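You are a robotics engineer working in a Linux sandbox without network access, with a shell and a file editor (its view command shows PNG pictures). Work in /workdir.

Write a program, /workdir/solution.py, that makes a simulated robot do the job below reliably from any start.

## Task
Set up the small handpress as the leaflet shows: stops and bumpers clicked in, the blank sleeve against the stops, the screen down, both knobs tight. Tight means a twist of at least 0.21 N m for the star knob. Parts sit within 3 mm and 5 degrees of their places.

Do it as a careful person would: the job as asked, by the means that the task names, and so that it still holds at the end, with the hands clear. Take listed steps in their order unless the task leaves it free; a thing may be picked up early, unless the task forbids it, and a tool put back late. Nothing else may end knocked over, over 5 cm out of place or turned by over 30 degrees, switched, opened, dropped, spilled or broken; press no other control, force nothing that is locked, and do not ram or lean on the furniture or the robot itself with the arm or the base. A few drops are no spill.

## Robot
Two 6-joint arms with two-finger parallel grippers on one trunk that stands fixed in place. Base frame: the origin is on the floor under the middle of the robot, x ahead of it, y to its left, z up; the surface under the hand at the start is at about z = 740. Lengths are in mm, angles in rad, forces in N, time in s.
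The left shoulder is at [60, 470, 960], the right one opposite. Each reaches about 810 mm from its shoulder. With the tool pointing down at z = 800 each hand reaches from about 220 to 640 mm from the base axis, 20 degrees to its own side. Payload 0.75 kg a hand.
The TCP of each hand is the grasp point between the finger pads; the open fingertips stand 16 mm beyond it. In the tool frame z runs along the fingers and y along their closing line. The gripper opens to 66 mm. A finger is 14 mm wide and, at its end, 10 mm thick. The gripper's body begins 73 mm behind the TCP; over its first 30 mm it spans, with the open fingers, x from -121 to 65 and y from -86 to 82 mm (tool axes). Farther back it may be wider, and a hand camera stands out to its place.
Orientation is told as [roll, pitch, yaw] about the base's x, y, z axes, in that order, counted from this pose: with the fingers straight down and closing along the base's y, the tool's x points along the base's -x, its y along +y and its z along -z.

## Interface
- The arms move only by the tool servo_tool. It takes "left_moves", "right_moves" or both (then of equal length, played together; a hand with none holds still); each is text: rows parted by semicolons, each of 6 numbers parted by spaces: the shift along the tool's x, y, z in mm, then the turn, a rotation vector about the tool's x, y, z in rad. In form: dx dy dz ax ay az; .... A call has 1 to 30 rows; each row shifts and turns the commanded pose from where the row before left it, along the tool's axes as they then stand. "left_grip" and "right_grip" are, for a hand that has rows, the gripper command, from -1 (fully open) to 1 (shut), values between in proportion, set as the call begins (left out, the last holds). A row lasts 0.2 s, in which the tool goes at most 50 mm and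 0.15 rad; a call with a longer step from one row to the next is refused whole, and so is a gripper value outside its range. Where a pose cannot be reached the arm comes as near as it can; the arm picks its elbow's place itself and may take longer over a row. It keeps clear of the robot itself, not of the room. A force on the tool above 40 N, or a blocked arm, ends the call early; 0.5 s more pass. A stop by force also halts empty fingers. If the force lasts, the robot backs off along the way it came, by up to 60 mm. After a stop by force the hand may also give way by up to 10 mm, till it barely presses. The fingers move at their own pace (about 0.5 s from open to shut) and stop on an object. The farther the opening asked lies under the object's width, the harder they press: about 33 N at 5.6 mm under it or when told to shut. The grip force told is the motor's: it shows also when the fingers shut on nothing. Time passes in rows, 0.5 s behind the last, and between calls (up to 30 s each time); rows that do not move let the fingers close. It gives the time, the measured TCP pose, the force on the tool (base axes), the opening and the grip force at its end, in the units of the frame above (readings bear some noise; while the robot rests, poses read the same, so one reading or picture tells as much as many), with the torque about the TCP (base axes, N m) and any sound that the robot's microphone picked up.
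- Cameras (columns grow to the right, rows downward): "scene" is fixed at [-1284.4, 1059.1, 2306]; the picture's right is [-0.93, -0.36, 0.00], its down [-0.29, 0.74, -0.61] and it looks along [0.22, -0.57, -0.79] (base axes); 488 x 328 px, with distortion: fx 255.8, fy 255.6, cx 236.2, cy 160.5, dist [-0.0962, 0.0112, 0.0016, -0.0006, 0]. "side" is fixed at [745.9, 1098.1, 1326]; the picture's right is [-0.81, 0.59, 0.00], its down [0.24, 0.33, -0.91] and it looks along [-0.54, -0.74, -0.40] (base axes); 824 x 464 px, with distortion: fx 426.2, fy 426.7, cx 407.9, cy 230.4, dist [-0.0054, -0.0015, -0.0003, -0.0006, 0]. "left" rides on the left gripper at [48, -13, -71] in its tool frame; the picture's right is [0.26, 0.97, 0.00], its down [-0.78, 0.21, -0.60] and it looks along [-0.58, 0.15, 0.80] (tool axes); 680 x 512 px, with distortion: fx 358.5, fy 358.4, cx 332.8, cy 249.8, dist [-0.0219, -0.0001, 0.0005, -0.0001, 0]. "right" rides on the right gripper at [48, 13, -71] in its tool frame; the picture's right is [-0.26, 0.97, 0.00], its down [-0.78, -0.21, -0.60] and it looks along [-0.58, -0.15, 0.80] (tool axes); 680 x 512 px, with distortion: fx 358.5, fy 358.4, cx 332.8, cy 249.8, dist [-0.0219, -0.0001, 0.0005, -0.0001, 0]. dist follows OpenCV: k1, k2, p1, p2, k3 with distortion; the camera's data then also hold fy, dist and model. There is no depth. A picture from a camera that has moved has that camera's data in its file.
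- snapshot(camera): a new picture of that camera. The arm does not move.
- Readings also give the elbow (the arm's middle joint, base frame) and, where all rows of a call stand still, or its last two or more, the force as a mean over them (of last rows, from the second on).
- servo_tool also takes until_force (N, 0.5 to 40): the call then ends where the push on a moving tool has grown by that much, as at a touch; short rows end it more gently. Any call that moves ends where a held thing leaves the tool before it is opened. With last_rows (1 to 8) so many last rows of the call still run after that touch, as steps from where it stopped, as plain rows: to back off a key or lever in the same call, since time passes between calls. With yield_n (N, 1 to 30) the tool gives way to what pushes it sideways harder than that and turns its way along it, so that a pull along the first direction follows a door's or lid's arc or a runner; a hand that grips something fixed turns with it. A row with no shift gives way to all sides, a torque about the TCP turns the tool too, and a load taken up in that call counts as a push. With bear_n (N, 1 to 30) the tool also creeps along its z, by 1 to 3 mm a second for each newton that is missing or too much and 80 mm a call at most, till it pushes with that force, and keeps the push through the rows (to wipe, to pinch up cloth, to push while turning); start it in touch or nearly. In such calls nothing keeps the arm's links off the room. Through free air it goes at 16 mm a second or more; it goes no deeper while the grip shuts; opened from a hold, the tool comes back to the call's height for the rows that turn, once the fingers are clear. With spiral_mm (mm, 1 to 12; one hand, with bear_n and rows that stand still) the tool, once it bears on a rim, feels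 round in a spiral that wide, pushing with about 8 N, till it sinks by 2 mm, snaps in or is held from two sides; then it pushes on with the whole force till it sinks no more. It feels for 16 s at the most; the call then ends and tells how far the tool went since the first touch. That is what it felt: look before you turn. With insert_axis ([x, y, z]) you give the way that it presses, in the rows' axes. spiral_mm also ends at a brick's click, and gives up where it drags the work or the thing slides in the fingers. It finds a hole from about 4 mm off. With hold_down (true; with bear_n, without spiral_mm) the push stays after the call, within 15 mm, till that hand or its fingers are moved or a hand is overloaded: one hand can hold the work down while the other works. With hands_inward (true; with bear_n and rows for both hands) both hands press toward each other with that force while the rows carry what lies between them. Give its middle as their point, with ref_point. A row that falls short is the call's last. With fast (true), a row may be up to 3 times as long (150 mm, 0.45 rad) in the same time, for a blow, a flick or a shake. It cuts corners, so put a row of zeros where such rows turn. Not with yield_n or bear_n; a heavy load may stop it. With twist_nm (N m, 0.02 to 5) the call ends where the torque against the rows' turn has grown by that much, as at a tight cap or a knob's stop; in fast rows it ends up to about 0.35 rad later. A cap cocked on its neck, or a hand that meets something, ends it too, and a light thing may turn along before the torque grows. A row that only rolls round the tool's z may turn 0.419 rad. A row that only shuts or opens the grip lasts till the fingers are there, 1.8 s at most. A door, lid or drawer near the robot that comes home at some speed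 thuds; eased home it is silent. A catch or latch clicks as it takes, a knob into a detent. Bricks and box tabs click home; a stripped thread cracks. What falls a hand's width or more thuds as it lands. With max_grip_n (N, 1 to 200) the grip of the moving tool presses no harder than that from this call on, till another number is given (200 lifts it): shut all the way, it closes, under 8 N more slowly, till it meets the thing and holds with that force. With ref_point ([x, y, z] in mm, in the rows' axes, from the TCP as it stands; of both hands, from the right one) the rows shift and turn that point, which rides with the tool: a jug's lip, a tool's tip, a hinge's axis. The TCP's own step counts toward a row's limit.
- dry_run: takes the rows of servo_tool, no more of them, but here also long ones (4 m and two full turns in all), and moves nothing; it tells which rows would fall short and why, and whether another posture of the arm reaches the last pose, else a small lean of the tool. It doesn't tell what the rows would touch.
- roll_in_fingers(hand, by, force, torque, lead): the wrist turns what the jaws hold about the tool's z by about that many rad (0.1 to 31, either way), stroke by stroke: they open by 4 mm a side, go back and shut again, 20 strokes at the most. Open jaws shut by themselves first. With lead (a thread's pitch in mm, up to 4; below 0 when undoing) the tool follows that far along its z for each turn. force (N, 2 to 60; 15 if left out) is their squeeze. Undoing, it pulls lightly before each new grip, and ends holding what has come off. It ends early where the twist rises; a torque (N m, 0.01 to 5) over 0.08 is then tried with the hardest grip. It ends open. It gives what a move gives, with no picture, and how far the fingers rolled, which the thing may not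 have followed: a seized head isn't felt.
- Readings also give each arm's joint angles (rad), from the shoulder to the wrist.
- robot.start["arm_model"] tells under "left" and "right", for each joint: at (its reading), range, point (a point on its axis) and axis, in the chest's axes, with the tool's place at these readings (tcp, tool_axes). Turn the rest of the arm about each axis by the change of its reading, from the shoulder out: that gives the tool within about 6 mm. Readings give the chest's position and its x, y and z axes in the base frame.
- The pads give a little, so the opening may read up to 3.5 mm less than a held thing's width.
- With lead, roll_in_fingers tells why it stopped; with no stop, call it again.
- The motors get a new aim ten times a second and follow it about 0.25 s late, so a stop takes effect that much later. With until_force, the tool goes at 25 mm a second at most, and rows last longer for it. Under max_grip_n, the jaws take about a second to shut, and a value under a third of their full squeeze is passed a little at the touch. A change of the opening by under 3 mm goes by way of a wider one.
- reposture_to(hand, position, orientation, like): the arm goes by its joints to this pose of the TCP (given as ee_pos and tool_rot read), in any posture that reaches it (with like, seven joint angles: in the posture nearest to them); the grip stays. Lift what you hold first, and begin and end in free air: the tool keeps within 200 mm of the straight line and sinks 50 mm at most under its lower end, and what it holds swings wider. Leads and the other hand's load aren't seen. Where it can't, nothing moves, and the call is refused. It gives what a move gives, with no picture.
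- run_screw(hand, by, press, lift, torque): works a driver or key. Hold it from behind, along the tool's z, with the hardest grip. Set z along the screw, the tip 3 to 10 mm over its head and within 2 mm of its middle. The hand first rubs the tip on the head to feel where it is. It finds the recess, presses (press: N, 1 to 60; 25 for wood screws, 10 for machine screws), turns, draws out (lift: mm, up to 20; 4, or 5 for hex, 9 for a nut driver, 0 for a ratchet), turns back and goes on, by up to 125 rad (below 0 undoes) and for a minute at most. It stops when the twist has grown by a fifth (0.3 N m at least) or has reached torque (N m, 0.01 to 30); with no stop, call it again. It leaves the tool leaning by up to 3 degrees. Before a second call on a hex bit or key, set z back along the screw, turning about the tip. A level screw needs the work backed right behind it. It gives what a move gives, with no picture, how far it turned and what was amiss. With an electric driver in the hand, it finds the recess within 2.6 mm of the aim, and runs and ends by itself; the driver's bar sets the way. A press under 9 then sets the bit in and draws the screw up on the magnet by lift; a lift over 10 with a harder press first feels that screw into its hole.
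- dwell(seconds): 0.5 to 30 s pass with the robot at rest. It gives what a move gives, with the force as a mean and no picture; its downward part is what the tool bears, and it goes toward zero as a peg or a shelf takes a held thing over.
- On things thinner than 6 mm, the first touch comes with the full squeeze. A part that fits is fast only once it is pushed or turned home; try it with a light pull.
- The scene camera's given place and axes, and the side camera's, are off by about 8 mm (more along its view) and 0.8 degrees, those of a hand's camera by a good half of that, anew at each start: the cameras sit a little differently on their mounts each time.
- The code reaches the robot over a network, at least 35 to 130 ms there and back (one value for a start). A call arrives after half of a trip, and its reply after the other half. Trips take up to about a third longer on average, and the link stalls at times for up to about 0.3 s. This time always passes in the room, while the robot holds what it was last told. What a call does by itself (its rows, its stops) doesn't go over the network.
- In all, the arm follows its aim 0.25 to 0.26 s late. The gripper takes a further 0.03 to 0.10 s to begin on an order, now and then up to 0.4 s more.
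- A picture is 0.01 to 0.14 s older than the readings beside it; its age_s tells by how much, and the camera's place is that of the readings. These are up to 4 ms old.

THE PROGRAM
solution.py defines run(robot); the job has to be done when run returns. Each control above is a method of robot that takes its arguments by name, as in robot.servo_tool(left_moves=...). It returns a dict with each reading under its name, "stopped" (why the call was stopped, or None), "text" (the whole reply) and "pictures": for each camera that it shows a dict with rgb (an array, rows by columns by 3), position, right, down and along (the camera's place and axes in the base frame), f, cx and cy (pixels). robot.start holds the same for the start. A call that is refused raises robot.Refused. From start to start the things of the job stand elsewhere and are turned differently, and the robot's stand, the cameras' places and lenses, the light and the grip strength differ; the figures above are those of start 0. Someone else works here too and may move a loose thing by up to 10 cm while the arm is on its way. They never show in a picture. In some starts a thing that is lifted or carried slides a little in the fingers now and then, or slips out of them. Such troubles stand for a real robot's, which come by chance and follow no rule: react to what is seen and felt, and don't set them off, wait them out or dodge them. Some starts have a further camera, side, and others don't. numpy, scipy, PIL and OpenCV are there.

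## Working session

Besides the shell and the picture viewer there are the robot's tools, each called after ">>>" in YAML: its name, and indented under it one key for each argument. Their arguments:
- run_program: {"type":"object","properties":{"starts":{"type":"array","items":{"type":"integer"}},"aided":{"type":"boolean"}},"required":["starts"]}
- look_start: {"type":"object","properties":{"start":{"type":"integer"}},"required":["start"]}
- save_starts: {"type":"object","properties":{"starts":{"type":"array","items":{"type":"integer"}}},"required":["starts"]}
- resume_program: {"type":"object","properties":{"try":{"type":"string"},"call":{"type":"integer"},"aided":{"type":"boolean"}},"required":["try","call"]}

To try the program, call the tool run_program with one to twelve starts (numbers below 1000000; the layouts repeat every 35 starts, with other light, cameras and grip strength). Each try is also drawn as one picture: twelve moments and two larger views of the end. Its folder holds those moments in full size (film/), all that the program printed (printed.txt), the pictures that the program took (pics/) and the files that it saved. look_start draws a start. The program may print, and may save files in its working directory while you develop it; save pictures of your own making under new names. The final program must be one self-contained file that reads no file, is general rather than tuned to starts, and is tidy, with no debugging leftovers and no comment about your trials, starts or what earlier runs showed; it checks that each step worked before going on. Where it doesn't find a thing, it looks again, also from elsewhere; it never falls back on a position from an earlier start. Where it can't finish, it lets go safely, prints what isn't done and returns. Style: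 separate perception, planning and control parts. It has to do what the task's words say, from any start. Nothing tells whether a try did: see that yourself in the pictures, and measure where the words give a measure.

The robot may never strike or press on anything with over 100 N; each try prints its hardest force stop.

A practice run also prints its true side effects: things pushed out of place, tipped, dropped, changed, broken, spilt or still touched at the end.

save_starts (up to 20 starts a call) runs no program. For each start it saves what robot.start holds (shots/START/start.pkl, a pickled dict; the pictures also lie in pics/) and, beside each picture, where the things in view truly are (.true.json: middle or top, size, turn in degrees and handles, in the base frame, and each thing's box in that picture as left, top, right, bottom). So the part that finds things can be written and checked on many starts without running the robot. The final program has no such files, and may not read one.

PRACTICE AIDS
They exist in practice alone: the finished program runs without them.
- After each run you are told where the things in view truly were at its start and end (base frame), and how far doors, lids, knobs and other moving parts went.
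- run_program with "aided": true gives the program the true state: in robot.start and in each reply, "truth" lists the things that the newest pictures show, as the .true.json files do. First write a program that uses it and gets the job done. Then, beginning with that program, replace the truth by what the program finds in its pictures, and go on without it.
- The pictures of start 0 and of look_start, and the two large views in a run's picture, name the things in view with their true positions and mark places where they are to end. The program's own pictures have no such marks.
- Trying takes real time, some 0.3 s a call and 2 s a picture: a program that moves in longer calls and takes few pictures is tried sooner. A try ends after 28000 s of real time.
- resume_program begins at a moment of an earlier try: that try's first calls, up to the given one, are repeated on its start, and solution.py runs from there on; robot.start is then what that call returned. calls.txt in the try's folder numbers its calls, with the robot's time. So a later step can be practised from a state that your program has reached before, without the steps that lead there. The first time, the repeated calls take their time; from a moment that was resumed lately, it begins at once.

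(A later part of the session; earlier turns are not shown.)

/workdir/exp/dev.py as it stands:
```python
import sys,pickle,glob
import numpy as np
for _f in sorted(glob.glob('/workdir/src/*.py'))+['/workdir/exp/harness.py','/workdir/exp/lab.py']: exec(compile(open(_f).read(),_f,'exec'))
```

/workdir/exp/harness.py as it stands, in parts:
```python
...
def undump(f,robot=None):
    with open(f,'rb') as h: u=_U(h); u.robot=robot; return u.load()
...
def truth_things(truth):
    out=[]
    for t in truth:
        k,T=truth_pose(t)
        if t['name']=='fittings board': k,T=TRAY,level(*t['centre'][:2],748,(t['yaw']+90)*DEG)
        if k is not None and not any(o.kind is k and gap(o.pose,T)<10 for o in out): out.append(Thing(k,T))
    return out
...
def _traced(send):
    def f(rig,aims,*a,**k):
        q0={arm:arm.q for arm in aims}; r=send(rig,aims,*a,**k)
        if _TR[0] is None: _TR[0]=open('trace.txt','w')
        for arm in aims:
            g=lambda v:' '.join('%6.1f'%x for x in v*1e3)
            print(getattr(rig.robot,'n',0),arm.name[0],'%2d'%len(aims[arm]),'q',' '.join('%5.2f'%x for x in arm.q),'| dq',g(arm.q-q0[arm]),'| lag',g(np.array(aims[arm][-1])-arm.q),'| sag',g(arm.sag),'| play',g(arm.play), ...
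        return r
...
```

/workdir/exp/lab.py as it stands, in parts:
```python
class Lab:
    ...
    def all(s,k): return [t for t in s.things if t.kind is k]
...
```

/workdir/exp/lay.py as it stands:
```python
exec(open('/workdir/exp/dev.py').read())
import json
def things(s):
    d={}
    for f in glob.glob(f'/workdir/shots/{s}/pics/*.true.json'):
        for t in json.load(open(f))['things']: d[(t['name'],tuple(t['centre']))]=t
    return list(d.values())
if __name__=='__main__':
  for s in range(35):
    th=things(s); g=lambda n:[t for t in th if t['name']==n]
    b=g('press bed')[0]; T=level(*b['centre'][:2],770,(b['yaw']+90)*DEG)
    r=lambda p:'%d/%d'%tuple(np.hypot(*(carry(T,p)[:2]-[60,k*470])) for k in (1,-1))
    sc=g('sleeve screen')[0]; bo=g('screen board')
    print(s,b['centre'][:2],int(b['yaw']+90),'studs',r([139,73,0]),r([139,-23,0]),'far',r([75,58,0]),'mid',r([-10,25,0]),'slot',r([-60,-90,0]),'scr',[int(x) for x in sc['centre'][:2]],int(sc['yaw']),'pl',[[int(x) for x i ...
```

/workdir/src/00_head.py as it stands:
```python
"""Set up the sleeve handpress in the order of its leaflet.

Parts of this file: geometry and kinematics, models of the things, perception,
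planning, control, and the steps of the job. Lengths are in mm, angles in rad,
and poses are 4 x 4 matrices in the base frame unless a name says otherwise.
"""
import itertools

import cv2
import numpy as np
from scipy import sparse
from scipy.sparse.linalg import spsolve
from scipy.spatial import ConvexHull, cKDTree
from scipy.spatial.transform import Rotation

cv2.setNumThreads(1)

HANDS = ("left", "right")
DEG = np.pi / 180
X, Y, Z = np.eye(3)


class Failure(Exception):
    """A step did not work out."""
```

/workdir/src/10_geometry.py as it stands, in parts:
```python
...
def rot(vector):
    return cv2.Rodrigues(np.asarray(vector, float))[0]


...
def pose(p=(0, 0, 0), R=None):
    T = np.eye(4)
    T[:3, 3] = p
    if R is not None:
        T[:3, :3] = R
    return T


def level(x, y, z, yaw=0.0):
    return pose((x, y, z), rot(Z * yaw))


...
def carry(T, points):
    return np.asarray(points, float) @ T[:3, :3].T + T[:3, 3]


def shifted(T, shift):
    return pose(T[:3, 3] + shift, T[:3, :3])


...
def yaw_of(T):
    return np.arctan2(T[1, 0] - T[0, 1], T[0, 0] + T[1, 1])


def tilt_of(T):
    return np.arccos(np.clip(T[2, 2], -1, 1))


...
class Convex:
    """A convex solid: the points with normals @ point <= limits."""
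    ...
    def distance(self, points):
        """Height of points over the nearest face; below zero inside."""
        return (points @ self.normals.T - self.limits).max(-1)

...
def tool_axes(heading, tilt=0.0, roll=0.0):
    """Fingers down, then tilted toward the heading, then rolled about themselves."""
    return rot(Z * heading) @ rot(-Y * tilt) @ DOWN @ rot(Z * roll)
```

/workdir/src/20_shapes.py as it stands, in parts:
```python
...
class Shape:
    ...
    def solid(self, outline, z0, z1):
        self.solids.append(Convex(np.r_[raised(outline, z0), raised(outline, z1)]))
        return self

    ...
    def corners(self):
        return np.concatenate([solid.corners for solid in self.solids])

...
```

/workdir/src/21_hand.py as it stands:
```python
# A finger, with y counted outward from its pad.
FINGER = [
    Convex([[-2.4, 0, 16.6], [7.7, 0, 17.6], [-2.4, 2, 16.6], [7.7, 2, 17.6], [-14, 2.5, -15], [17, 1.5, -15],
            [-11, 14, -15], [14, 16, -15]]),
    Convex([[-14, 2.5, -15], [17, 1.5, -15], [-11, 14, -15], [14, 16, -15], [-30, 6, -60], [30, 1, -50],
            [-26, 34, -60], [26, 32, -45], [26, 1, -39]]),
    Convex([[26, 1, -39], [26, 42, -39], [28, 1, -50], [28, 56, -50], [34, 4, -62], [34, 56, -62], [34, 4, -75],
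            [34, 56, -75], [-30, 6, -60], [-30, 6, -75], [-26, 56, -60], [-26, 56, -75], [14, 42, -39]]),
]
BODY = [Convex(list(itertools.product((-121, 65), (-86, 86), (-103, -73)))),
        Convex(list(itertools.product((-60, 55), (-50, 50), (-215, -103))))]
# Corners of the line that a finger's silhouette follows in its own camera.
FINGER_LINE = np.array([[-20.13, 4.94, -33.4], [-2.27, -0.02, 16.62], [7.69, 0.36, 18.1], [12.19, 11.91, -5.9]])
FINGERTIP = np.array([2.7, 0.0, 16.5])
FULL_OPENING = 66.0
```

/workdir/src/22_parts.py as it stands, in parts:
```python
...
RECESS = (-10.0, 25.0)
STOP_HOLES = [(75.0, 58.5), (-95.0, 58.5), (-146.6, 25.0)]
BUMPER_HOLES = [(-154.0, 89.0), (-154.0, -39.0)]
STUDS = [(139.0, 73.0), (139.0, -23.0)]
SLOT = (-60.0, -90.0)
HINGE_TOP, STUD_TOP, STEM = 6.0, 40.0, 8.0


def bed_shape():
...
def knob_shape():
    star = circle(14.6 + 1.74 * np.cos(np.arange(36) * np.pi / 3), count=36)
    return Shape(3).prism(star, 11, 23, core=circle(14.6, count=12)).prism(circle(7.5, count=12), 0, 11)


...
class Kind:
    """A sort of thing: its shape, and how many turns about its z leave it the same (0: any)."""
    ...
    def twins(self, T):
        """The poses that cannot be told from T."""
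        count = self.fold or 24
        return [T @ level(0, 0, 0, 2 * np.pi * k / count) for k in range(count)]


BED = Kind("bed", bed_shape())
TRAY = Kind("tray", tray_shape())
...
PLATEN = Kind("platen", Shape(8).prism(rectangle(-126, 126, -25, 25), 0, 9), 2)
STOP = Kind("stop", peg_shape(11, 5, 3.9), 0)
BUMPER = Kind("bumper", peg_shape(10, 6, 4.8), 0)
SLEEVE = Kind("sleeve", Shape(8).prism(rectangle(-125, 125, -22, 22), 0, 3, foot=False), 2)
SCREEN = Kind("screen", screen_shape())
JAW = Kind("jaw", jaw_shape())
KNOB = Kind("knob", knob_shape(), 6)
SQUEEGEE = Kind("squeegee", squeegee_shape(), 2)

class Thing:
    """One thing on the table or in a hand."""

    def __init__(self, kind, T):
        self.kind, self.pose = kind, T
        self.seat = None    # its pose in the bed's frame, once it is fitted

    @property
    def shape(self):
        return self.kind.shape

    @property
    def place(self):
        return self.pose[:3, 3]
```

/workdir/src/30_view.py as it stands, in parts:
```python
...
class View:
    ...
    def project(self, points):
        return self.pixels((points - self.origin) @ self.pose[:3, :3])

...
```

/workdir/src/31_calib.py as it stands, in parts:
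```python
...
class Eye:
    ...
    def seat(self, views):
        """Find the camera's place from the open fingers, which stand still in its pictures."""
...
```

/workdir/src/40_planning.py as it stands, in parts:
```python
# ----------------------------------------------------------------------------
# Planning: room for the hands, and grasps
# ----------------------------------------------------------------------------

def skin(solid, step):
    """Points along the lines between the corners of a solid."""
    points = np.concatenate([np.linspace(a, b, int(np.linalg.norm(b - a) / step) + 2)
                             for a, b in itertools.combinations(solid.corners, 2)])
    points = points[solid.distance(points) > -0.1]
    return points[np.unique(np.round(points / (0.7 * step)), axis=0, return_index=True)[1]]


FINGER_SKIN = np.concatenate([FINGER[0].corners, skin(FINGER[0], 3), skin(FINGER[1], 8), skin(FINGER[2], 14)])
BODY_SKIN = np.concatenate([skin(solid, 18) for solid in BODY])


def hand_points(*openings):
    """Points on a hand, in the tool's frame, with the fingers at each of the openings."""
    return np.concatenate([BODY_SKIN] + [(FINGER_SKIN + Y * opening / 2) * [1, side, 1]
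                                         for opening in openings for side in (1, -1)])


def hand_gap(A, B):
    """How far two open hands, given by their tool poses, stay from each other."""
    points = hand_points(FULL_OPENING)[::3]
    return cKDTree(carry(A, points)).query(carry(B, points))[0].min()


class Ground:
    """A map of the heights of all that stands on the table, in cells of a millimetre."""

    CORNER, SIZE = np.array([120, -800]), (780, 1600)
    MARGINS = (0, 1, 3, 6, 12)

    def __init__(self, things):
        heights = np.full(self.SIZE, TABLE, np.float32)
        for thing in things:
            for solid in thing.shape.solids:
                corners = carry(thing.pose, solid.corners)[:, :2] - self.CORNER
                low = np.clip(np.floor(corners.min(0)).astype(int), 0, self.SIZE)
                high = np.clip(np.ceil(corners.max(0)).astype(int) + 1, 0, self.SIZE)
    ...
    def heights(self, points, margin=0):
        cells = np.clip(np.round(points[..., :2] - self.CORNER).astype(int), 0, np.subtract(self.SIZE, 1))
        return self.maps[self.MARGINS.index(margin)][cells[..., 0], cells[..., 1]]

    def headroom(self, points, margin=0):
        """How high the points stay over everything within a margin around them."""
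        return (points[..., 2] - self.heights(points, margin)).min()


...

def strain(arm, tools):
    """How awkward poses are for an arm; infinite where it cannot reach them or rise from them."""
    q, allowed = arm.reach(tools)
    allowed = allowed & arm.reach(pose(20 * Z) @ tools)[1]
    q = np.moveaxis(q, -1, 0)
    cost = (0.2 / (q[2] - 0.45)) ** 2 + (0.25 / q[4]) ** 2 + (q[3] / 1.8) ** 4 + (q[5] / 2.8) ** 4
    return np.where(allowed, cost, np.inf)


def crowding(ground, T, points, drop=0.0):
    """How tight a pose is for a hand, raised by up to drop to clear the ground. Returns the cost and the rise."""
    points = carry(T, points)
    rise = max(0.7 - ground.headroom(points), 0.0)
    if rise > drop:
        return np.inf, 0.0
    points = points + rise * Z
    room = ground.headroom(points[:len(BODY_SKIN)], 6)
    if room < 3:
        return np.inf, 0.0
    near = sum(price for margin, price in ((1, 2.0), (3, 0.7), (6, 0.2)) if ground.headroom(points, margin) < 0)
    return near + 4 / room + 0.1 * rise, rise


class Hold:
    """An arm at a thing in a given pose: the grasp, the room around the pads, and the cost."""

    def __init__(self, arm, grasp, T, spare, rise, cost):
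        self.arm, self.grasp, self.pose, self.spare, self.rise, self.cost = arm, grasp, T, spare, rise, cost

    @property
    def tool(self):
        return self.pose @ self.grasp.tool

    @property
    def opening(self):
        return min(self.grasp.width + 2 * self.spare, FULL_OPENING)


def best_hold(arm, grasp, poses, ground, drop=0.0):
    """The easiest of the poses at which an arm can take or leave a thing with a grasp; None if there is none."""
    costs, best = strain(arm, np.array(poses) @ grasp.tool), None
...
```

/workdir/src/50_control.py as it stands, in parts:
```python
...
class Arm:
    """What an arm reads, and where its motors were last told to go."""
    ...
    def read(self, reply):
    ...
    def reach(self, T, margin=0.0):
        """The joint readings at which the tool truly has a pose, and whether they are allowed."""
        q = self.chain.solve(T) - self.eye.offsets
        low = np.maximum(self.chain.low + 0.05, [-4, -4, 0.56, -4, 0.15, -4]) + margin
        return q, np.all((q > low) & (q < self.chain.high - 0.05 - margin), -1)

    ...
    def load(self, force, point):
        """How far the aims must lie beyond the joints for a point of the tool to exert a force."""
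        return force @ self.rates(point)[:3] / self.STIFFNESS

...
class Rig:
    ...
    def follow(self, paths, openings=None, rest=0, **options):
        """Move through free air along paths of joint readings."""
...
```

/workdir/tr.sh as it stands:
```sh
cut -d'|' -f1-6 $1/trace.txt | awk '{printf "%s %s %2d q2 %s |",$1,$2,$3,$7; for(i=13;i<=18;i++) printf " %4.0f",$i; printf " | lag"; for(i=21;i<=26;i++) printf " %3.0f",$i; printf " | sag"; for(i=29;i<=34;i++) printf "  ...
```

>>> resume_program:
  try: "021_start1"
  call: 145
  aided: true

```text
start 1: the program ran to its end; ended at 244 s after 26 calls; force stops 0; side effects: none; picture: runs/038_start1/film.png
truly, at the start (base frame, mm): press bed middle [472.0, -50.0, 761.0], turned -90.0 degrees; glass platen middle [461.0, 158.0, 762.0], turned -94.0 degrees; blank sleeve middle [475.0, -467.0, 759.0], turned -1.0 degrees; sleeve screen middle [468.0, 363.0, 768.0], turned 86.0 degrees; clamp jaw middle [540.0, -375.0, 752.0], turned 178.0 degrees; clamp jaw middle [506.0, -544.0, 744.0], turned -5.0 degrees; small squeegee middle [601.0, -357.0, 787.0], turned -91.0 degrees; register stop middle [360.0, -308.0, 754.0], turned -96.0 degrees; register stop middle [437.0, -306.0, 754.0], turned -152.0 degrees; register stop middle [412.0, -207.0, 746.0], turned 36.0 degrees; screen bumper middle [497.0, -265.0, 761.0], turned -91.0 degrees; screen bumper middle [520.0, -224.0, 747.0], turned 47.0 degrees; star knob middle [415.0, -339.0, 759.0], turned 147.0 degrees; star knob middle [391.0, -392.0, 759.0], turned -91.0 degrees; screen board middle [467.0, 255.0, 749.0], turned -94.0 degrees; screen hinge middle [614.0, -25.0, 775.0], turned to -0.0 degrees (shut 0.0, open 65.0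)
truly, at the end (base frame, mm): press bed middle [418.0, -44.0, 761.0], turned -91.0 degrees; glass platen middle [461.0, 158.0, 762.0], turned -94.0 degrees; blank sleeve middle [475.0, -467.0, 759.0], turned -1.0 degrees; sleeve screen middle [413.0, -19.0, 783.0], turned -92.0 degrees; clamp jaw middle [540.0, -375.0, 752.0], turned 178.0 degrees; clamp jaw middle [559.0, -71.0, 797.0], turned -91.0 degrees; small squeegee middle [601.0, -357.0, 787.0], turned -91.0 degrees; screen hinge middle [560.0, -22.0, 775.0], turned to -0.0 degrees (shut 0.0, open 65.0); screen board middle [467.0, 255.0, 749.0], turned -94.0 degrees; fittings board middle [476.0, -370.0, 754.0], turned -91.0 degrees; leaflet middle [797.0, -33.0, 873.0], turned -87.0 degrees
truly, parts that move: screen hinge turns from 0 (shut) to 65 (open) degrees: -0 at the start, -0 to -0 on the way, -0 at the end
```

```bash
cd /workdir && cat runs/038_start1/log.txt; bash tr.sh runs/038_start1 | cut -c1-200
```

```text
0 [ 0.59  0.42  1.91  2.11  1.16 -2.4 ]
149.1347527459181
0 [ 0.59  0.42  1.91  2.11  1.16 -2.4 ]
91.24414999611798
1.57 [ 0.59  0.42  1.91  2.11  1.16 -0.83]
84.81122191268405
3.0 [0.59 0.42 1.91 2.11 1.16 0.6 ]
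85.91562261808986
-1.57 [0.59 0.42 1.91 2.11 1.16 2.31]
83.97136112456819
every row is in reach
40 [-0.18 -1.49 40.88] [ 0.01 -0.   -0.01  0.01  0.   -0.  ] ["left joints allow a turn about the tool's z of: [0.524, -5.411]"]
25 [ 1.29 -1.32 24.85] [ 0.01 -0.   -0.02  0.01  0.   -0.  ] ["left joints allow a turn about the tool's z of: [0.524, -5.411]"]
18 [ 1.38 -0.79 17.72] [ 0.01  0.   -0.01  0.01  0.   -0.  ] ["left joints allow a turn about the tool's z of: [0.524, -5.411]"]
14 [ 1.12 -1.28 12.65] [ 0.   -0.01 -0.01  0.01 -0.   -0.  ] ["left joints allow a turn about the tool's z of: [0.524, -5.411]"]
148 l 14 q2 2.05 | -853 -1069 1070   49  417  -58 | lag   6 -14  -4   2   6   8 | sag   0 -19  -7   2   0   0 | play  1 13  5  2  3  2 ["left joints allow a turn about the tool's z of: [2.967, -2.967]
149 r 24 q2 1.92 | -106 -572 1177 2156    8 -3160 | lag   0 -24  -8  16   3  -5 | sag   0 -19  -7   2   0   0 | play  1 13  5  2  3  2 ["right joints allow a turn about the tool's z of: [5.411, -0.524
150 l 27 q2 2.16 |  494  815  104 1972    3 -2727 | lag  -0  -3   3   1   7  -4 | sag   2 -14  -8   1   1   3 | play  0 12  5  2  3  1 ["left joints allow a turn about the tool's z of: [0.175, -5.76]"
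151 r  3 q2 1.92 |    2    0    0   15   -1  -13 | lag   2   5 -22   2   8   7 | sag   0 -17  -9   6   0  -1 | play  1 12  4  3  3  2 ["right joints allow a turn about the tool's z of: [5.411, -0.524]
153 l 11 q2 1.50 |  220 -333 -662 -1357 -278 1562 | lag   7 -25 -14  -4  -9   5 | sag   1 -15  -6   1   2   1 | play  0 12  6  2  4  2 ["left joints allow a turn about the tool's z of: [1.745, -4.189]
154 r  3 q2 1.92 |    0    7   -4   -3    4    8 | lag   1  -1 -20  -3   2   5 | sag   0 -14 -11   4   0   2 | play  1 12  4  2  3  1 ["right joints allow a turn about the tool's z of: [5.411, -0.524]
156 r 14 q2 1.91 |    1    5  -10  -12   -1 1573 | lag  -0  -6 -13   7   2   3 | sag   0 -14 -12   3  -0   3 | play  1 12  5  3  3  2 ["right joints allow a turn about the tool's z of: [3.84, -2.094]"
158 r 13 q2 1.91 |    0   -4    2   12   -2 1430 | lag  -0 -27  -4   2   4   3 | sag   0 -15 -11   5  -0   2 | play  1 12  4  2  3  1 ["right joints allow a turn about the tool's z of: [2.443, -3.665]
160 r 15 q2 1.92 |   -1   -1    4   -4    3 1701 | lag   1 -26  -9   2   1  15 | sag   0 -15 -11   4  -0   2 | play  1 12  4  1  3  1 ["right joints allow a turn about the tool's z of: [0.698, -5.236]
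162 l  9 q2 2.08 | -255  128  583 1246  184 -1274 | lag   5  -5   7  22   7 -12 | sag   3 -14  -7  -0  -0   2 | play  1 12  6  2  5  2 ["left joints allow a turn about the tool's z of: [0.524, -5.411]
163 r 25 q2 1.85 |   46   38  -65   30  -50 -3112 | lag   3  -6 -17   2  -1  -4 | sag   0 -15 -12   4  -1   6 | play  1 12  4  1  3  2 ["right joints allow a turn about the tool's z of: [3.84, -2.094]
164 l  7 q2 1.96 |  144   64 -119  111 -115   12 | lag   5  -6 -12  14  -3  -3 | sag   4 -15  -4  12   0  -2 | play  0 11  7  3  5  3 ["left joints allow a turn about the tool's z of: [0.524, -5.411]"
166 l  6 q2 1.91 |   41   23  -48   27  -39    8 | lag   7  -3 -13  13   0  -5 | sag   4 -16  -5  12   1  -3 | play  0 11  7  3  5  2 ["left joints allow a turn about the tool's z of: [0.524, -5.411]"
167 l  5 q2 1.88 |   34   21  -38   21  -26    1 | lag   5  -2 -15  10   0  -1 | sag   5 -15  -5  11   2  -4 | play  1 11  7  2  4  2 ["left joints allow a turn about the tool's z of: [0.524, -5.411]"
168 l  4 q2 1.86 |   14    9  -20    4  -15    7 | lag   5   0 -15  12   4  -5 | sag   5 -15  -6  10   3  -4 | play  1 12  7  2  4  2 ["left joints allow a turn about the tool's z of: [0.524, -5.411]"
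169 l  3 q2 1.84 |    8   13  -16    8   -0   -3 | lag   4  -5 -10   8  -2  -4 | sag   5 -14  -6  10   4  -5 | play  1 12  8  2  3  2 ["left joints allow a turn about the tool's z of: [0.524, -5.411]"
```

```bash
cd /workdir && sed -i "s/l.startswith(('right_','chest','left_','t:'))/l.startswith(('right_','chest','left_','t:','left joints','right joints'))/" exp/harness.py exp/lab.py && cat > exp/hv.py <<'E'
exec(open('/workdir/exp/dev.py').read())
V=undump('runs/038_start1/hand.pkl'); ims=[]
for v,T in V:
    im=(255*(v.rgb/255.)**.55).astype(np.uint8)[:,:,::-1].copy()
    for k,S in enumerate(BODY):
        h=ConvexHull(S.corners); P=carry(T,S.corners)
        for i,j in itertools.combinations(range(len(P)),2):
            on=(np.abs(S.corners[[i,j]]@S.normals.T-S.limits)<.01).all(0).sum()
            if on>=2:
                L=np.linspace(P[i],P[j],30); L=L[(L-v.origin)@v.pose[:3,2]>20]
                if len(L)>1: cv2.polylines(im,[v.project(L).astype(np.int32)],False,[(0,255,0),(255,255,0),(0,255,255),(255,0,255)][k%4],1,cv2.LINE_AA)
    ims.append(im[::-1,::-1])
ims.append(np.zeros_like(ims[0]))
cv2.imwrite('v/a.png',cv2.resize(np.vstack([np.hstack(ims[i:i+2]) for i in (0,2,4)]),None,fx=.9,fy=.9,interpolation=cv2.INTER_AREA))
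E
python3 exp/hv.py
```

```text
(no output)
```

View /workdir/v/a.png

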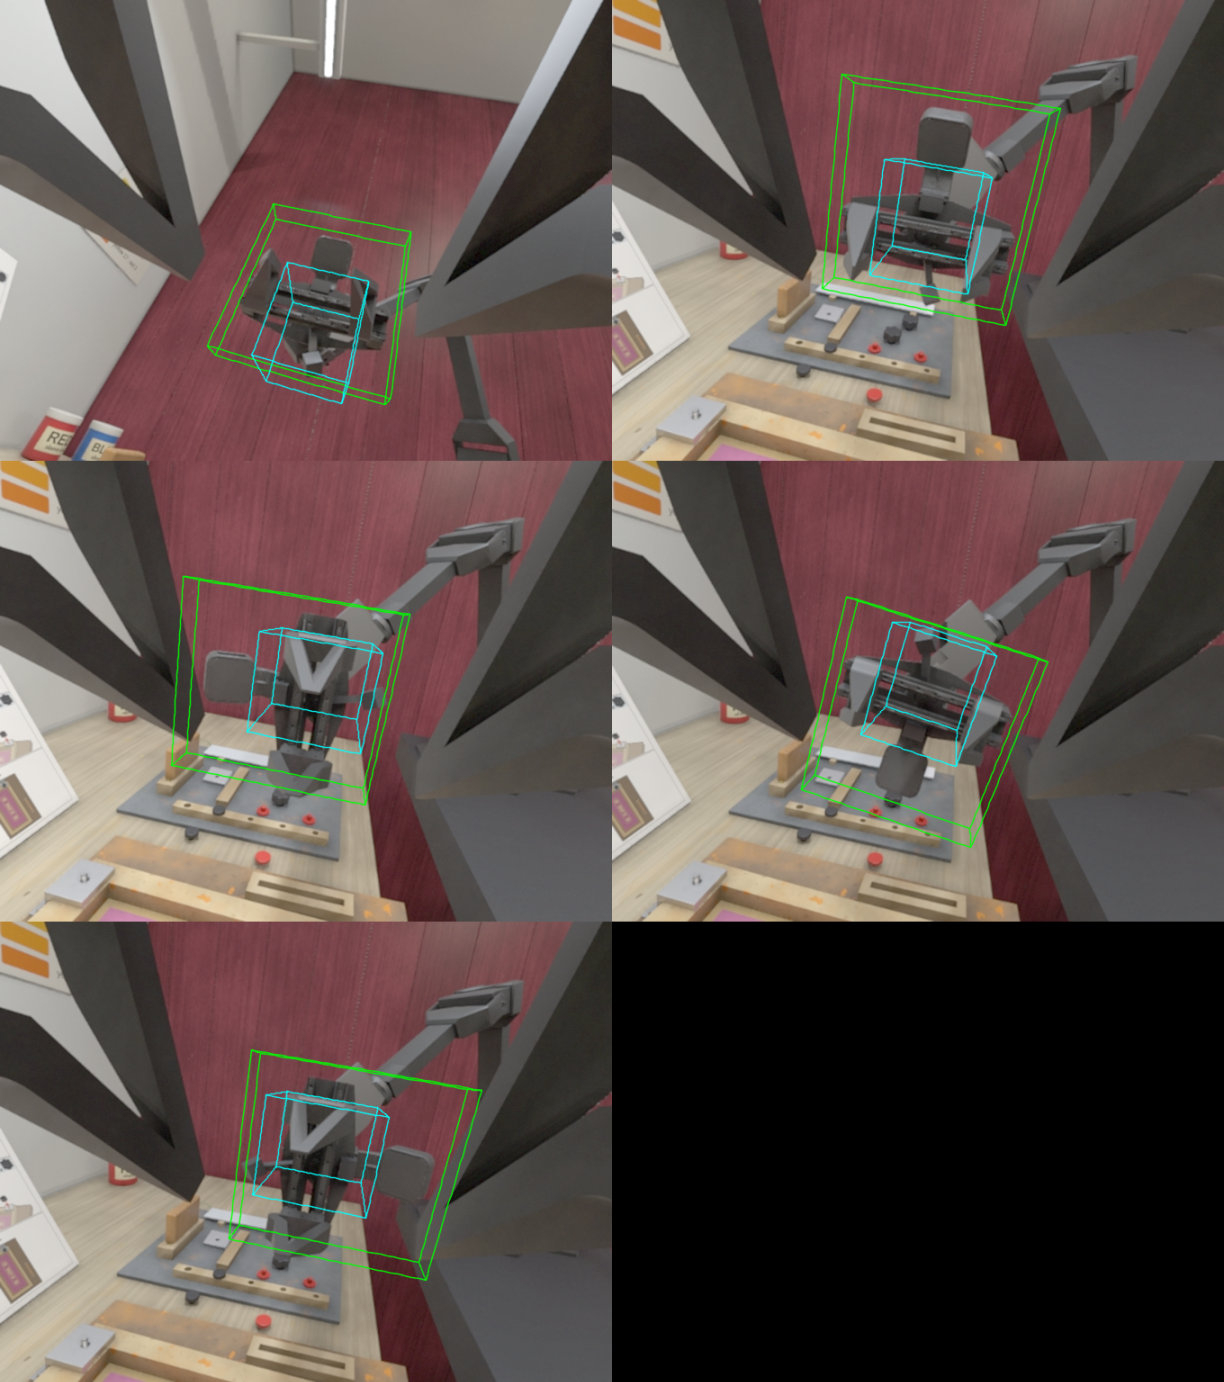

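```bash
cd /workdir && python3 - <<'E'
p='src/21_hand.py'; s=open(p).read()
a=s.index('BODY ='); b=s.index('# Corners')
s=s[:a]+'''BODY = [Convex(list(itertools.product(*spans))) for spans in (
    ((-36, 36), (-86, 86), (-103, -73)),        # the rail of the fingers
    ((-121, -36), (-25, 25), (-115, -73)),      # the bracket
    ((36, 66), (-26, 26), (-110, -68)),         # the camera
    ((-42, 42), (-40, 40), (-225, -103)))]      # the wrist
'''+s[b:]
open(p,'w').write(s)
E
sed -i 's/ims.append(im\[::-1,::-1\])/ims.append(cv2.resize(im[::-1,::-1][70:410,170:510],None,fx=1.3,fy=1.3,interpolation=cv2.INTER_CUBIC))/; s/np.vstack.*interpolation=cv2.INTER_AREA))/np.hstack(ims[1:4]),None,fx=1,fy=1))/' exp/hv.py; python3 exp/hv.py
```

```text
(no output)
```

View /workdir/v/a.png

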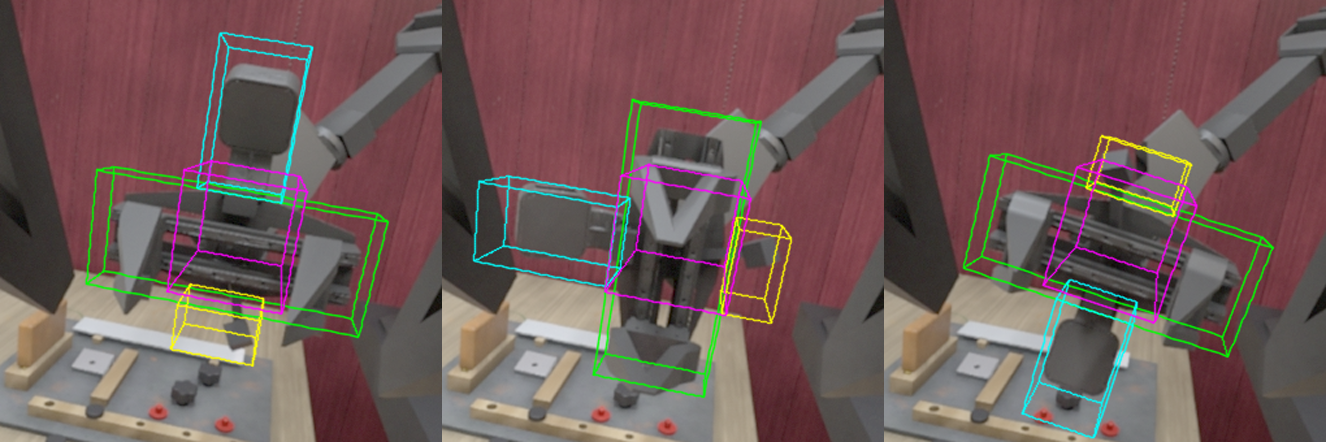

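```bash
cd /workdir
python3 - <<'E'
p='src/21_hand.py'; s=open(p).read()
a=s.index('BODY ='); b=s.index('# Corners')
s=s[:a]+'''# The body of the right hand; that of the left one is its mirror image.
BODY = [Convex(list(itertools.product(*spans))) for spans in (
    ((-36, 36), (-86, 86), (-103, -73)),        # the rail of the fingers
    ((-121, -36), (-25, 25), (-115, -73)),      # the bracket
    ((36, 65), (-2, 28), (-105, -68)),          # the camera
    ((-42, 42), (-40, 40), (-225, -103)))]      # the wrist
'''+s[b:]
open(p,'w').write(s)

p='src/22_parts.py'; s=open(p).read()
s=s.replace("HINGE_TOP, STUD_TOP, STEM = 6.0, 40.0, 8.0","HINGE_TOP, STUD_TOP, STEM = 6.0, 41.0, 8.0")
s=s.replace('''

class Thing:''','''
# The leaflet's steps in their order: each part, and its seat in the bed's frame.
LEAFLET = [(PLATEN, level(*RECESS, -9)),
           *[(STOP, level(*hole, 0)) for hole in STOP_HOLES],
           *[(BUMPER, level(*hole, 0)) for hole in BUMPER_HOLES],
           (SLEEVE, level(-10.6, 25.5, 0)),
           (SCREEN, SCREEN_SEAT),
           *[(JAW, level(*stud, 26)) for stud in STUDS],
           *[(KNOB, level(*stud, 34)) for stud in STUDS],
           (SQUEEGEE, level(*SLOT, 0))]


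class Thing:''')
s=s.replace("SLOT = (-60.0, -90.0)\n","SLOT = (-60.0, -90.0)\nNOTCH = (-10.0, -10.5)\nSCREEN_SEAT = level(-5, 25, 6)\n")
open(p,'w').write(s)

p='src/40_planning.py'; s=open(p).read()
ground=s[s.index('class Ground:'):s.index('PAD = ')]
ground=ground.replace("MARGINS = (0, 1, 3, 6, 12)","MARGINS = (0, 1, 2, 4, 7, 12)")
ground=ground.replace("return (points[..., 2] - self.heights(points, margin)).min()","return (points[..., 2] - self.heights(points, margin)).min(-1)")
s='''

# ----------------------------------------------------------------------------
# Planning: room for the hands
# ----------------------------------------------------------------------------

def skin(solid, step):
    """Points along the lines between the corners of a solid."""
    points = np.concatenate([np.linspace(a, b, int(np.linalg.norm(b - a) / step) + 2)
                             for a, b in itertools.combinations(solid.corners, 2)])
    points = points[solid.distance(points) > -0.1]
    return points[np.unique(np.round(points / (0.7 * step)), axis=0, return_index=True)[1]]


TIP_SKIN = np.concatenate([FINGER[0].corners, skin(FINGER[0], 3)])
FINGER_SKIN = np.concatenate([TIP_SKIN, skin(FINGER[1], 8), skin(FINGER[2], 14)])
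BODY_SKIN = np.concatenate([points for solid in BODY for points in (solid.corners, skin(solid, 18))])


def finger_points(opening, points=FINGER_SKIN):
    """Points on both fingers, in the tool's frame."""
    return np.concatenate([(points + Y * opening / 2) * [1, side, 1] for side in (1, -1)])


def body_points(arm):
    return BODY_SKIN * [1, -arm.side, 1]


def hand_points(arm, opening):
    return np.r_[body_points(arm), finger_points(opening)]


def hand_gap(A, B):
    """How far two open hands stay from each other, with the wide berth that the robot gives them."""
    points = np.r_[BODY_SKIN[::3], finger_points(FULL_OPENING)[::6],
                   list(itertools.product((-121, -30, 65), (-86, 0, 86), (-73, -103)))]
    return cKDTree(carry(A, points)).query(carry(B, points))[0].min()


def carry_each(poses, points):
    return points @ poses[:, :3, :3].swapaxes(1, 2) + poses[:, None, :3, 3]


'''+ground+'''def strain(arm, tools):
    """How awkward poses are for an arm; infinite where it cannot reach them or rise from them."""
    q, allowed = arm.reach(tools)
    allowed = allowed & arm.reach(pose(20 * Z) @ tools)[1]
    q = np.moveaxis(q, -1, 0)
    cost = (0.2 / (q[2] - 0.45)) ** 2 + (0.25 / q[4]) ** 2 + (q[3] / 2.2) ** 4 + (q[5] / 2.8) ** 4
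    return np.where(allowed, cost, np.inf)


def body_crowding(arm, tools, ground):
    """How tight poses are for a hand's body; infinite where it would touch something."""
    room = ground.headroom(carry_each(tools, body_points(arm)), 4)
    return np.where(room > 2, 4 / np.maximum(room, 2), np.inf)


def finger_crowding(tools, points, ground, drop=0.0):
    """How tight poses are for the fingers, raised by up to drop to clear the ground. Returns costs and rises."""
    points = carry_each(tools, points)
    rise = np.maximum(0.6 - ground.headroom(points), 0.0)
    near = sum(price * (ground.headroom(points, margin) + rise < 0)
               for margin, price in ((1, 3.0), (2, 1.0), (4, 0.5), (7, 0.15)))
    return np.where(rise <= drop, near + 0.1 * rise, np.inf), rise


# ----------------------------------------------------------------------------
# Planning: grasps
# ----------------------------------------------------------------------------

PAD = np.array([[2.7 + u * (5 + 0.33 * up), 0, 17.1 + 0.5 * u - up]
                for up in np.arange(0, 24, 0.5) for u in np.linspace(-1, 1, 11)])
OVER = pose(R=rot(X * np.pi))


class Grasp:
    """A pose of the tool in a thing's frame, with the width between the pads there."""

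    def __init__(self, spot, heading, tilt, width, tip, cost=0.0, below=False):
        """The pads close on a spot, across the heading; their tips reach down to z = tip.

        From below, the hand comes from the thing's underside and tip is the height that they reach up to.
        """
        axes, side = tool_axes(heading, tilt), OVER if below else np.eye(4)
        spot, tip = carry(side, spot), -tip if below else tip
        pad = PAD @ axes.T
        lift = tip - pad[:, 2].min()
        touch = pad[pad[:, 2] + lift < max(2 * spot[2] - tip, tip + 3)].mean(0)
        self.tool = side @ pose(np.r_[spot[:2] - touch[:2], lift], axes)
        self.width, self.tilt, self.below = width, tilt, below
        self.cost = cost + 0.6 * tilt ** 2


@functools.cache
def grasps_for(kind):
    """The ways to hold a thing; those that its symmetry adds are left out."""
    tilts, slight = np.arange(-35, 61, 5) * DEG, np.arange(-20, 41, 10) * DEG
    half, quarter = np.pi, np.pi / 2
    if kind is PLATEN:
        return [Grasp((0, 0, 5), 0, tilt, 50, 2) for tilt in tilts]
    if kind is SLEEVE:
        return [Grasp((0, 0, 1), 0, tilt, 44, -2 - abs(tilt)) for tilt in tilts]
    if kind in (STOP, BUMPER):
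        head, stem = (22, 7.8) if kind is STOP else (20, 9.6)
        return ([Grasp((0, 0, 1.5), 0, tilt, head, tip, cost) for tilt in tilts for tip, cost in ((-2, 0), (0, 0.7))]
                + [Grasp((0, 0, -5), 0, tilt, stem, -2.5, below=True) for tilt in slight])
    if kind is SCREEN:
        return [Grasp((0, y, 12), heading, tilt, 22, 4) for y in (-69, 69) for heading in (0, half) for tilt in tilts]
    if kind is JAW:
        return ([Grasp((x, 0, 4.5), heading, tilt, 42, 1.2, abs(x - 3) / 15)
                 for x in (-6, 3, 11) for heading in (0, half) for tilt in tilts]
                + [Grasp((3.1, 0, 4.5), heading, tilt, 36.3, 1.5, 0.3)
                   for heading in (quarter, -quarter) for tilt in tilts]
                + [Grasp((3, 0, 3.5), heading, tilt, 42, 6.5, below=True) for heading in (0, half) for tilt in slight])
    if kind is KNOB:
        return ([Grasp((0, 0, 17), 0, tilt, 31.5, 10) for tilt in tilts]
                + [Grasp((0, 0, 4), 0, tilt, 15, 7, below=True) for tilt in slight])
    return [Grasp((x, 0, 62), 0, tilt, 18, 52, abs(x) / 40) for x in (-25, 0, 25) for tilt in tilts]


class Hold:
    """An arm with a grasp on a thing in a given pose, and how wide the fingers open there."""

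    def __init__(self, arm, grasp, T, opening):
        self.arm, self.grasp, self.pose, self.opening = arm, grasp, T, opening

    @property
    def tool(self):
        return self.pose @ self.grasp.tool


class Access:
    """What it costs each arm to take or leave a thing with each grasp, at the best of some poses."""

    SPARES = ((2.5, 2.5), (4, 1.3), (6.5, 0.6), (10, 0.2), (15, 0.0))   # room beside each pad, and its price

    def __init__(self, arms, grasps, poses, ground, drop=0.0):
        poses = np.array(poses)
        self.costs, self.holds = np.full((len(arms), len(grasps)), np.inf), {}
        tools = poses @ np.array([grasp.tool for grasp in grasps])[:, None]
        slopes = np.abs(tools[..., 2, 1])
        strains = np.array([strain(arm, tools) for arm in arms]) + np.where(slopes < 0.36, 2 * slopes, np.inf)
        for g, grasp in enumerate(grasps):
            index = np.flatnonzero(np.isfinite(strains[:, g]).any(0) & (tools[g, :, 2, 2] < -0.3))
            fingers, openings = np.full(len(poses), np.inf), np.zeros(len(poses))
            rises = np.zeros(len(poses))
            for spare, price in self.SPARES:
                if not len(index):
                    break
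                opening = min(grasp.width + 2 * spare, FULL_OPENING)
                points = np.r_[finger_points(opening), finger_points(grasp.width, TIP_SKIN)]
                tight, rise = finger_crowding(tools[g, index], points, ground, drop)
                cost = np.where(spare > 1 + 8 * slopes[g, index], tight + price, np.inf)
                better = cost < fingers[index]
                fingers[index[better]], openings[index[better]] = cost[better], opening
                rises[index[better]] = rise[better]
                index = index[np.isfinite(tight)]
            for a, arm in enumerate(arms):
                index = np.flatnonzero(np.isfinite(strains[a, g] + fingers))
                if len(index):
                    lifted = tools[g, index].copy()
                    lifted[:, 2, 3] += rises[index]
                    costs = strains[a, g, index] + fingers[index] + body_crowding(arm, lifted, ground)
                    best = index[costs.argmin()]
                    self.costs[a, g], self.holds[a, g] = costs.min(), Hold(arm, grasp, poses[best], openings[best])


class Leg:
    """One carry: the hold that takes a thing and the one that leaves it, at a stage or at its seat."""

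    def __init__(self, cost, take=None, leave=None, staged=False):
        self.cost, self.take, self.leave, self.staged = cost, take, leave, staged


def cheapest_leg(grasps, takes, leaves, weight=1.0):
    """The best way from one access to another, in one hand or handed from below to the other hand."""
    own = np.array([grasp.cost for grasp in grasps])
    costs = takes.costs + weight * leaves.costs + own
    best = np.unravel_index(costs.argmin(), costs.shape)
    if np.isfinite(costs[best]):
        return Leg(costs[best], takes.holds[best], leaves.holds[best])
    below, tilts = np.array([(grasp.below, grasp.tilt) for grasp in grasps]).T
    across = np.array([grasp.width for grasp in grasps]) < 40
    gives = np.where(below > 0, takes.costs + 3 * own, np.inf)
    gets = np.where((below == 0) & across & (np.abs(tilts) < 0.62), weight * leaves.costs + 3 * own, np.inf)[::-1]
    giver = (gives.min(1) + gets.min(1)).argmin()
    cost = gives[giver].min() + gets[giver].min() + 3
    if not np.isfinite(cost):
        return Leg(np.inf)
    return Leg(cost, takes.holds[giver, gives[giver].argmin()], leaves.holds[1 - giver, gets[giver].argmin()])


def stages_for(kind, bed, ground):
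    """The free places on the press where a thing can be put down to be grasped anew, each with its twins."""
    quarter = np.pi / 2
    if kind in (PLATEN, SLEEVE):
        spots = [level(*SLOT, 12)]
    elif kind in (STOP, BUMPER):
        spots = [level(x, y, STEM) for x, y in ((-105, -38), (-60, -38), (45, -45), (-150, -90), (-115, 98), (-55, 92))]
    elif kind is KNOB:
        spots = ([SCREEN_SEAT @ level(x, y, 20) for x, y in ((-149, 0), (-149, -60), (-149, 60), (-60, -69), (-60, 69))]
                 + [level(x, -90, 0) for x in (-150, 50)])
    elif kind is JAW:
        spots = [SCREEN_SEAT @ level(x, y, 20, yaw) @ pose((-14, 0, 0)) for x, y, yaw in (
            (-138, 0, 0), (-138, 38, 0), (-138, -38, 0), (-160, 0, 2 * quarter), (128, 0, 2 * quarter),
            *[(x, side * y, turn * side * quarter) for x in (-95, 20) for side in (1, -1)
              for y, turn in ((58, -1), (80, 1)))]
    else:
        spots = []
    corners = kind.shape.corners()
    inner = np.r_[corners, corners / 2, [corners.mean(0)]]
    return [kind.twins(bed @ spot) for spot in spots if ground.headroom(carry(bed @ spot, inner), 1) > -2.5]


def plan_leg(arms, thing, leaves, stages, ground, detour):
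    """The first leg of the best way for a thing to its seat, straight or by way of one or two stages."""
    grasps = grasps_for(thing.kind)
    takes = Access(arms, grasps, thing.kind.twins(thing.pose), ground)
    best = cheapest_leg(grasps, takes, leaves, 1.5)
    if best.cost <= takes.costs.min() + 1.5 * leaves.costs.min() + detour + 1:
        return best
    stages = [Access(arms, grasps, stage, ground) for stage in stages]
    last = [cheapest_leg(grasps, stage, leaves, 1.5).cost for stage in stages]
    for stage, onward in zip(stages, last):
        onward = min(onward, *(cheapest_leg(grasps, stage, other).cost + detour + cost
                               for other, cost in zip(stages, last)))
        leg = cheapest_leg(grasps, takes, stage)
        if leg.cost + detour + onward < best.cost:
            best = Leg(leg.cost + detour + onward, leg.take, leg.leave, True)
    return best


'''
open(p,'w').write(s)
p='src/22_parts.py'; s=open(p).read()
s=s.replace('KNOB = Kind("knob", knob_shape(), 6)','KNOB = Kind("knob", knob_shape(), 0)')
open(p,'w').write(s)
p='src/00_head.py'; s=open(p).read(); s=s.replace("import itertools","import functools\nimport itertools"); open(p,'w').write(s)
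E
cat > exp/pl2.py <<'E'
__name__='x'
exec(open('/workdir/exp/lay.py').read())
DROP={'stop':4,'bumper':4,'jaw':2,'knob':0,'platen':0,'sleeve':5,'screen':0,'squeegee':0}
def setup(s):
    th=truth_things(things(s)); st=pickle.load(open(f'/workdir/shots/{s}/start.pkl','rb')); A=[Arm(h,st) for h in HANDS]
    bed=[t for t in th if t.kind is BED][0]
    if not [t for t in th if t.kind is TRAY]: th.append(Thing(TRAY,[t for t in th if t.kind is SLEEVE][0].pose@pose((0,98,-10))))
    return th,A,bed
for s in map(int,sys.argv[1:]):
    th,A,bed=setup(s); t0=time.time(); out='%d:'%s; pull=[-46 if bed.place[0]>450 and abs(yaw_of(bed.pose))<1 else 0,0,0]
    if s!=21: bed.pose=shifted(bed.pose,pull)
    for kind,S in LEAFLET:
        if s==21 and kind is SLEEVE:
            for t in th:
                if t is bed or t.seat is not None: t.pose=shifted(t.pose,pull)
        C=[t for t in th if t.kind is kind and t.seat is None]; best=None
        if not C: out+=' ?'; continue
        for t in C:
            g=Ground([o for o in th if o is not t]); lv=Access(A,grasps_for(kind),kind.twins(bed.pose@S),g,DROP[kind.name])
            leg=plan_leg(A,t,lv,stages_for(kind,bed.pose,g),g,2)
            if best is None or leg.cost<best[0].cost: best=leg,t,lv,g
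        leg,t,lv,g=best
        if np.isfinite(leg.cost): out+=' %s%.0f%s%s'%(kind.name[:2],leg.cost,'s'*leg.staged,'h'*(leg.take.arm is not leg.leave.arm))
        else: out+=' %s!(%s t%.0f y%.0f %.1f %.1f)'%(kind.name,t.place.round(),tilt_of(t.pose)/DEG,yaw_of(t.pose)/DEG,Access(A,grasps_for(kind),kind.twins(t.pose),g).costs.min(),lv.costs.min())
        t.pose=bed.pose@S; t.seat=S
    print(out,'%.0fs'%(time.time()-t0),flush=True)
E
export OMP_NUM_THREADS=1 OPENBLAS_NUM_THREADS=1; (python3 exp/pl2.py $(seq 0 2 34) > v/p0.txt 2>&1 & python3 exp/pl2.py $(seq 1 2 34) > v/p1.txt 2>&1; wait); sort -n v/p0.txt v/p1.txt
```

```text
                                      ^
                                      ^
    exec(open('/workdir/exp/lay.py').read())
    exec(open('/workdir/exp/lay.py').read())
    for y, turn in ((58, -1), (80, 1)))]
    for y, turn in ((58, -1), (80, 1)))]
    ~~~~^^^^^^^^^^^^^^^^^^^^^^^^^^^^^^^^^^^^
    ~~~~^^^^^^^^^^^^^^^^^^^^^^^^^^^^^^^^^^^^
  File "/workdir/exp/pl2.py", line 2, in <module>
  File "/workdir/exp/pl2.py", line 2, in <module>
  File "/workdir/src/40_planning.py", line 240
  File "/workdir/src/40_planning.py", line 240
  File "<string>", line 1, in <module>
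  File "<string>", line 1, in <module>
  File "<string>", line 3, in <module>
  File "<string>", line 3, in <module>
SyntaxError: closing parenthesis ')' does not match opening parenthesis '[' on line 239
SyntaxError: closing parenthesis ')' does not match opening parenthesis '[' on line 239
Traceback (most recent call last):
Traceback (most recent call last):
```

```bash
cd /workdir && sed -i 's/for y, turn in ((58, -1), (80, 1)))\]/for y, turn in ((58, -1), (80, 1))])]/' src/40_planning.py; cat > pall.sh <<'E'
export OMP_NUM_THREADS=1 OPENBLAS_NUM_THREADS=1; (python3 $1 $(seq 0 2 34) > v/p0.txt 2>&1 & python3 $1 $(seq 1 2 34) > v/p1.txt 2>&1; wait); sort -n v/p0.txt v/p1.txt
E
python3 exp/pl2.py 1 && bash pall.sh exp/pl2.py
```

```text
1: pl1 st1 st4h st4h bu1 bu1 sl1 sc1 jaw!([ 540. -372.  751.] t14 y-92 inf 0.5) ja1 kn2 kn1 sq0 91s
Still running in the background as job /tmp/bash_jobs.1000/cd577a085de9 (pid 5564).
```

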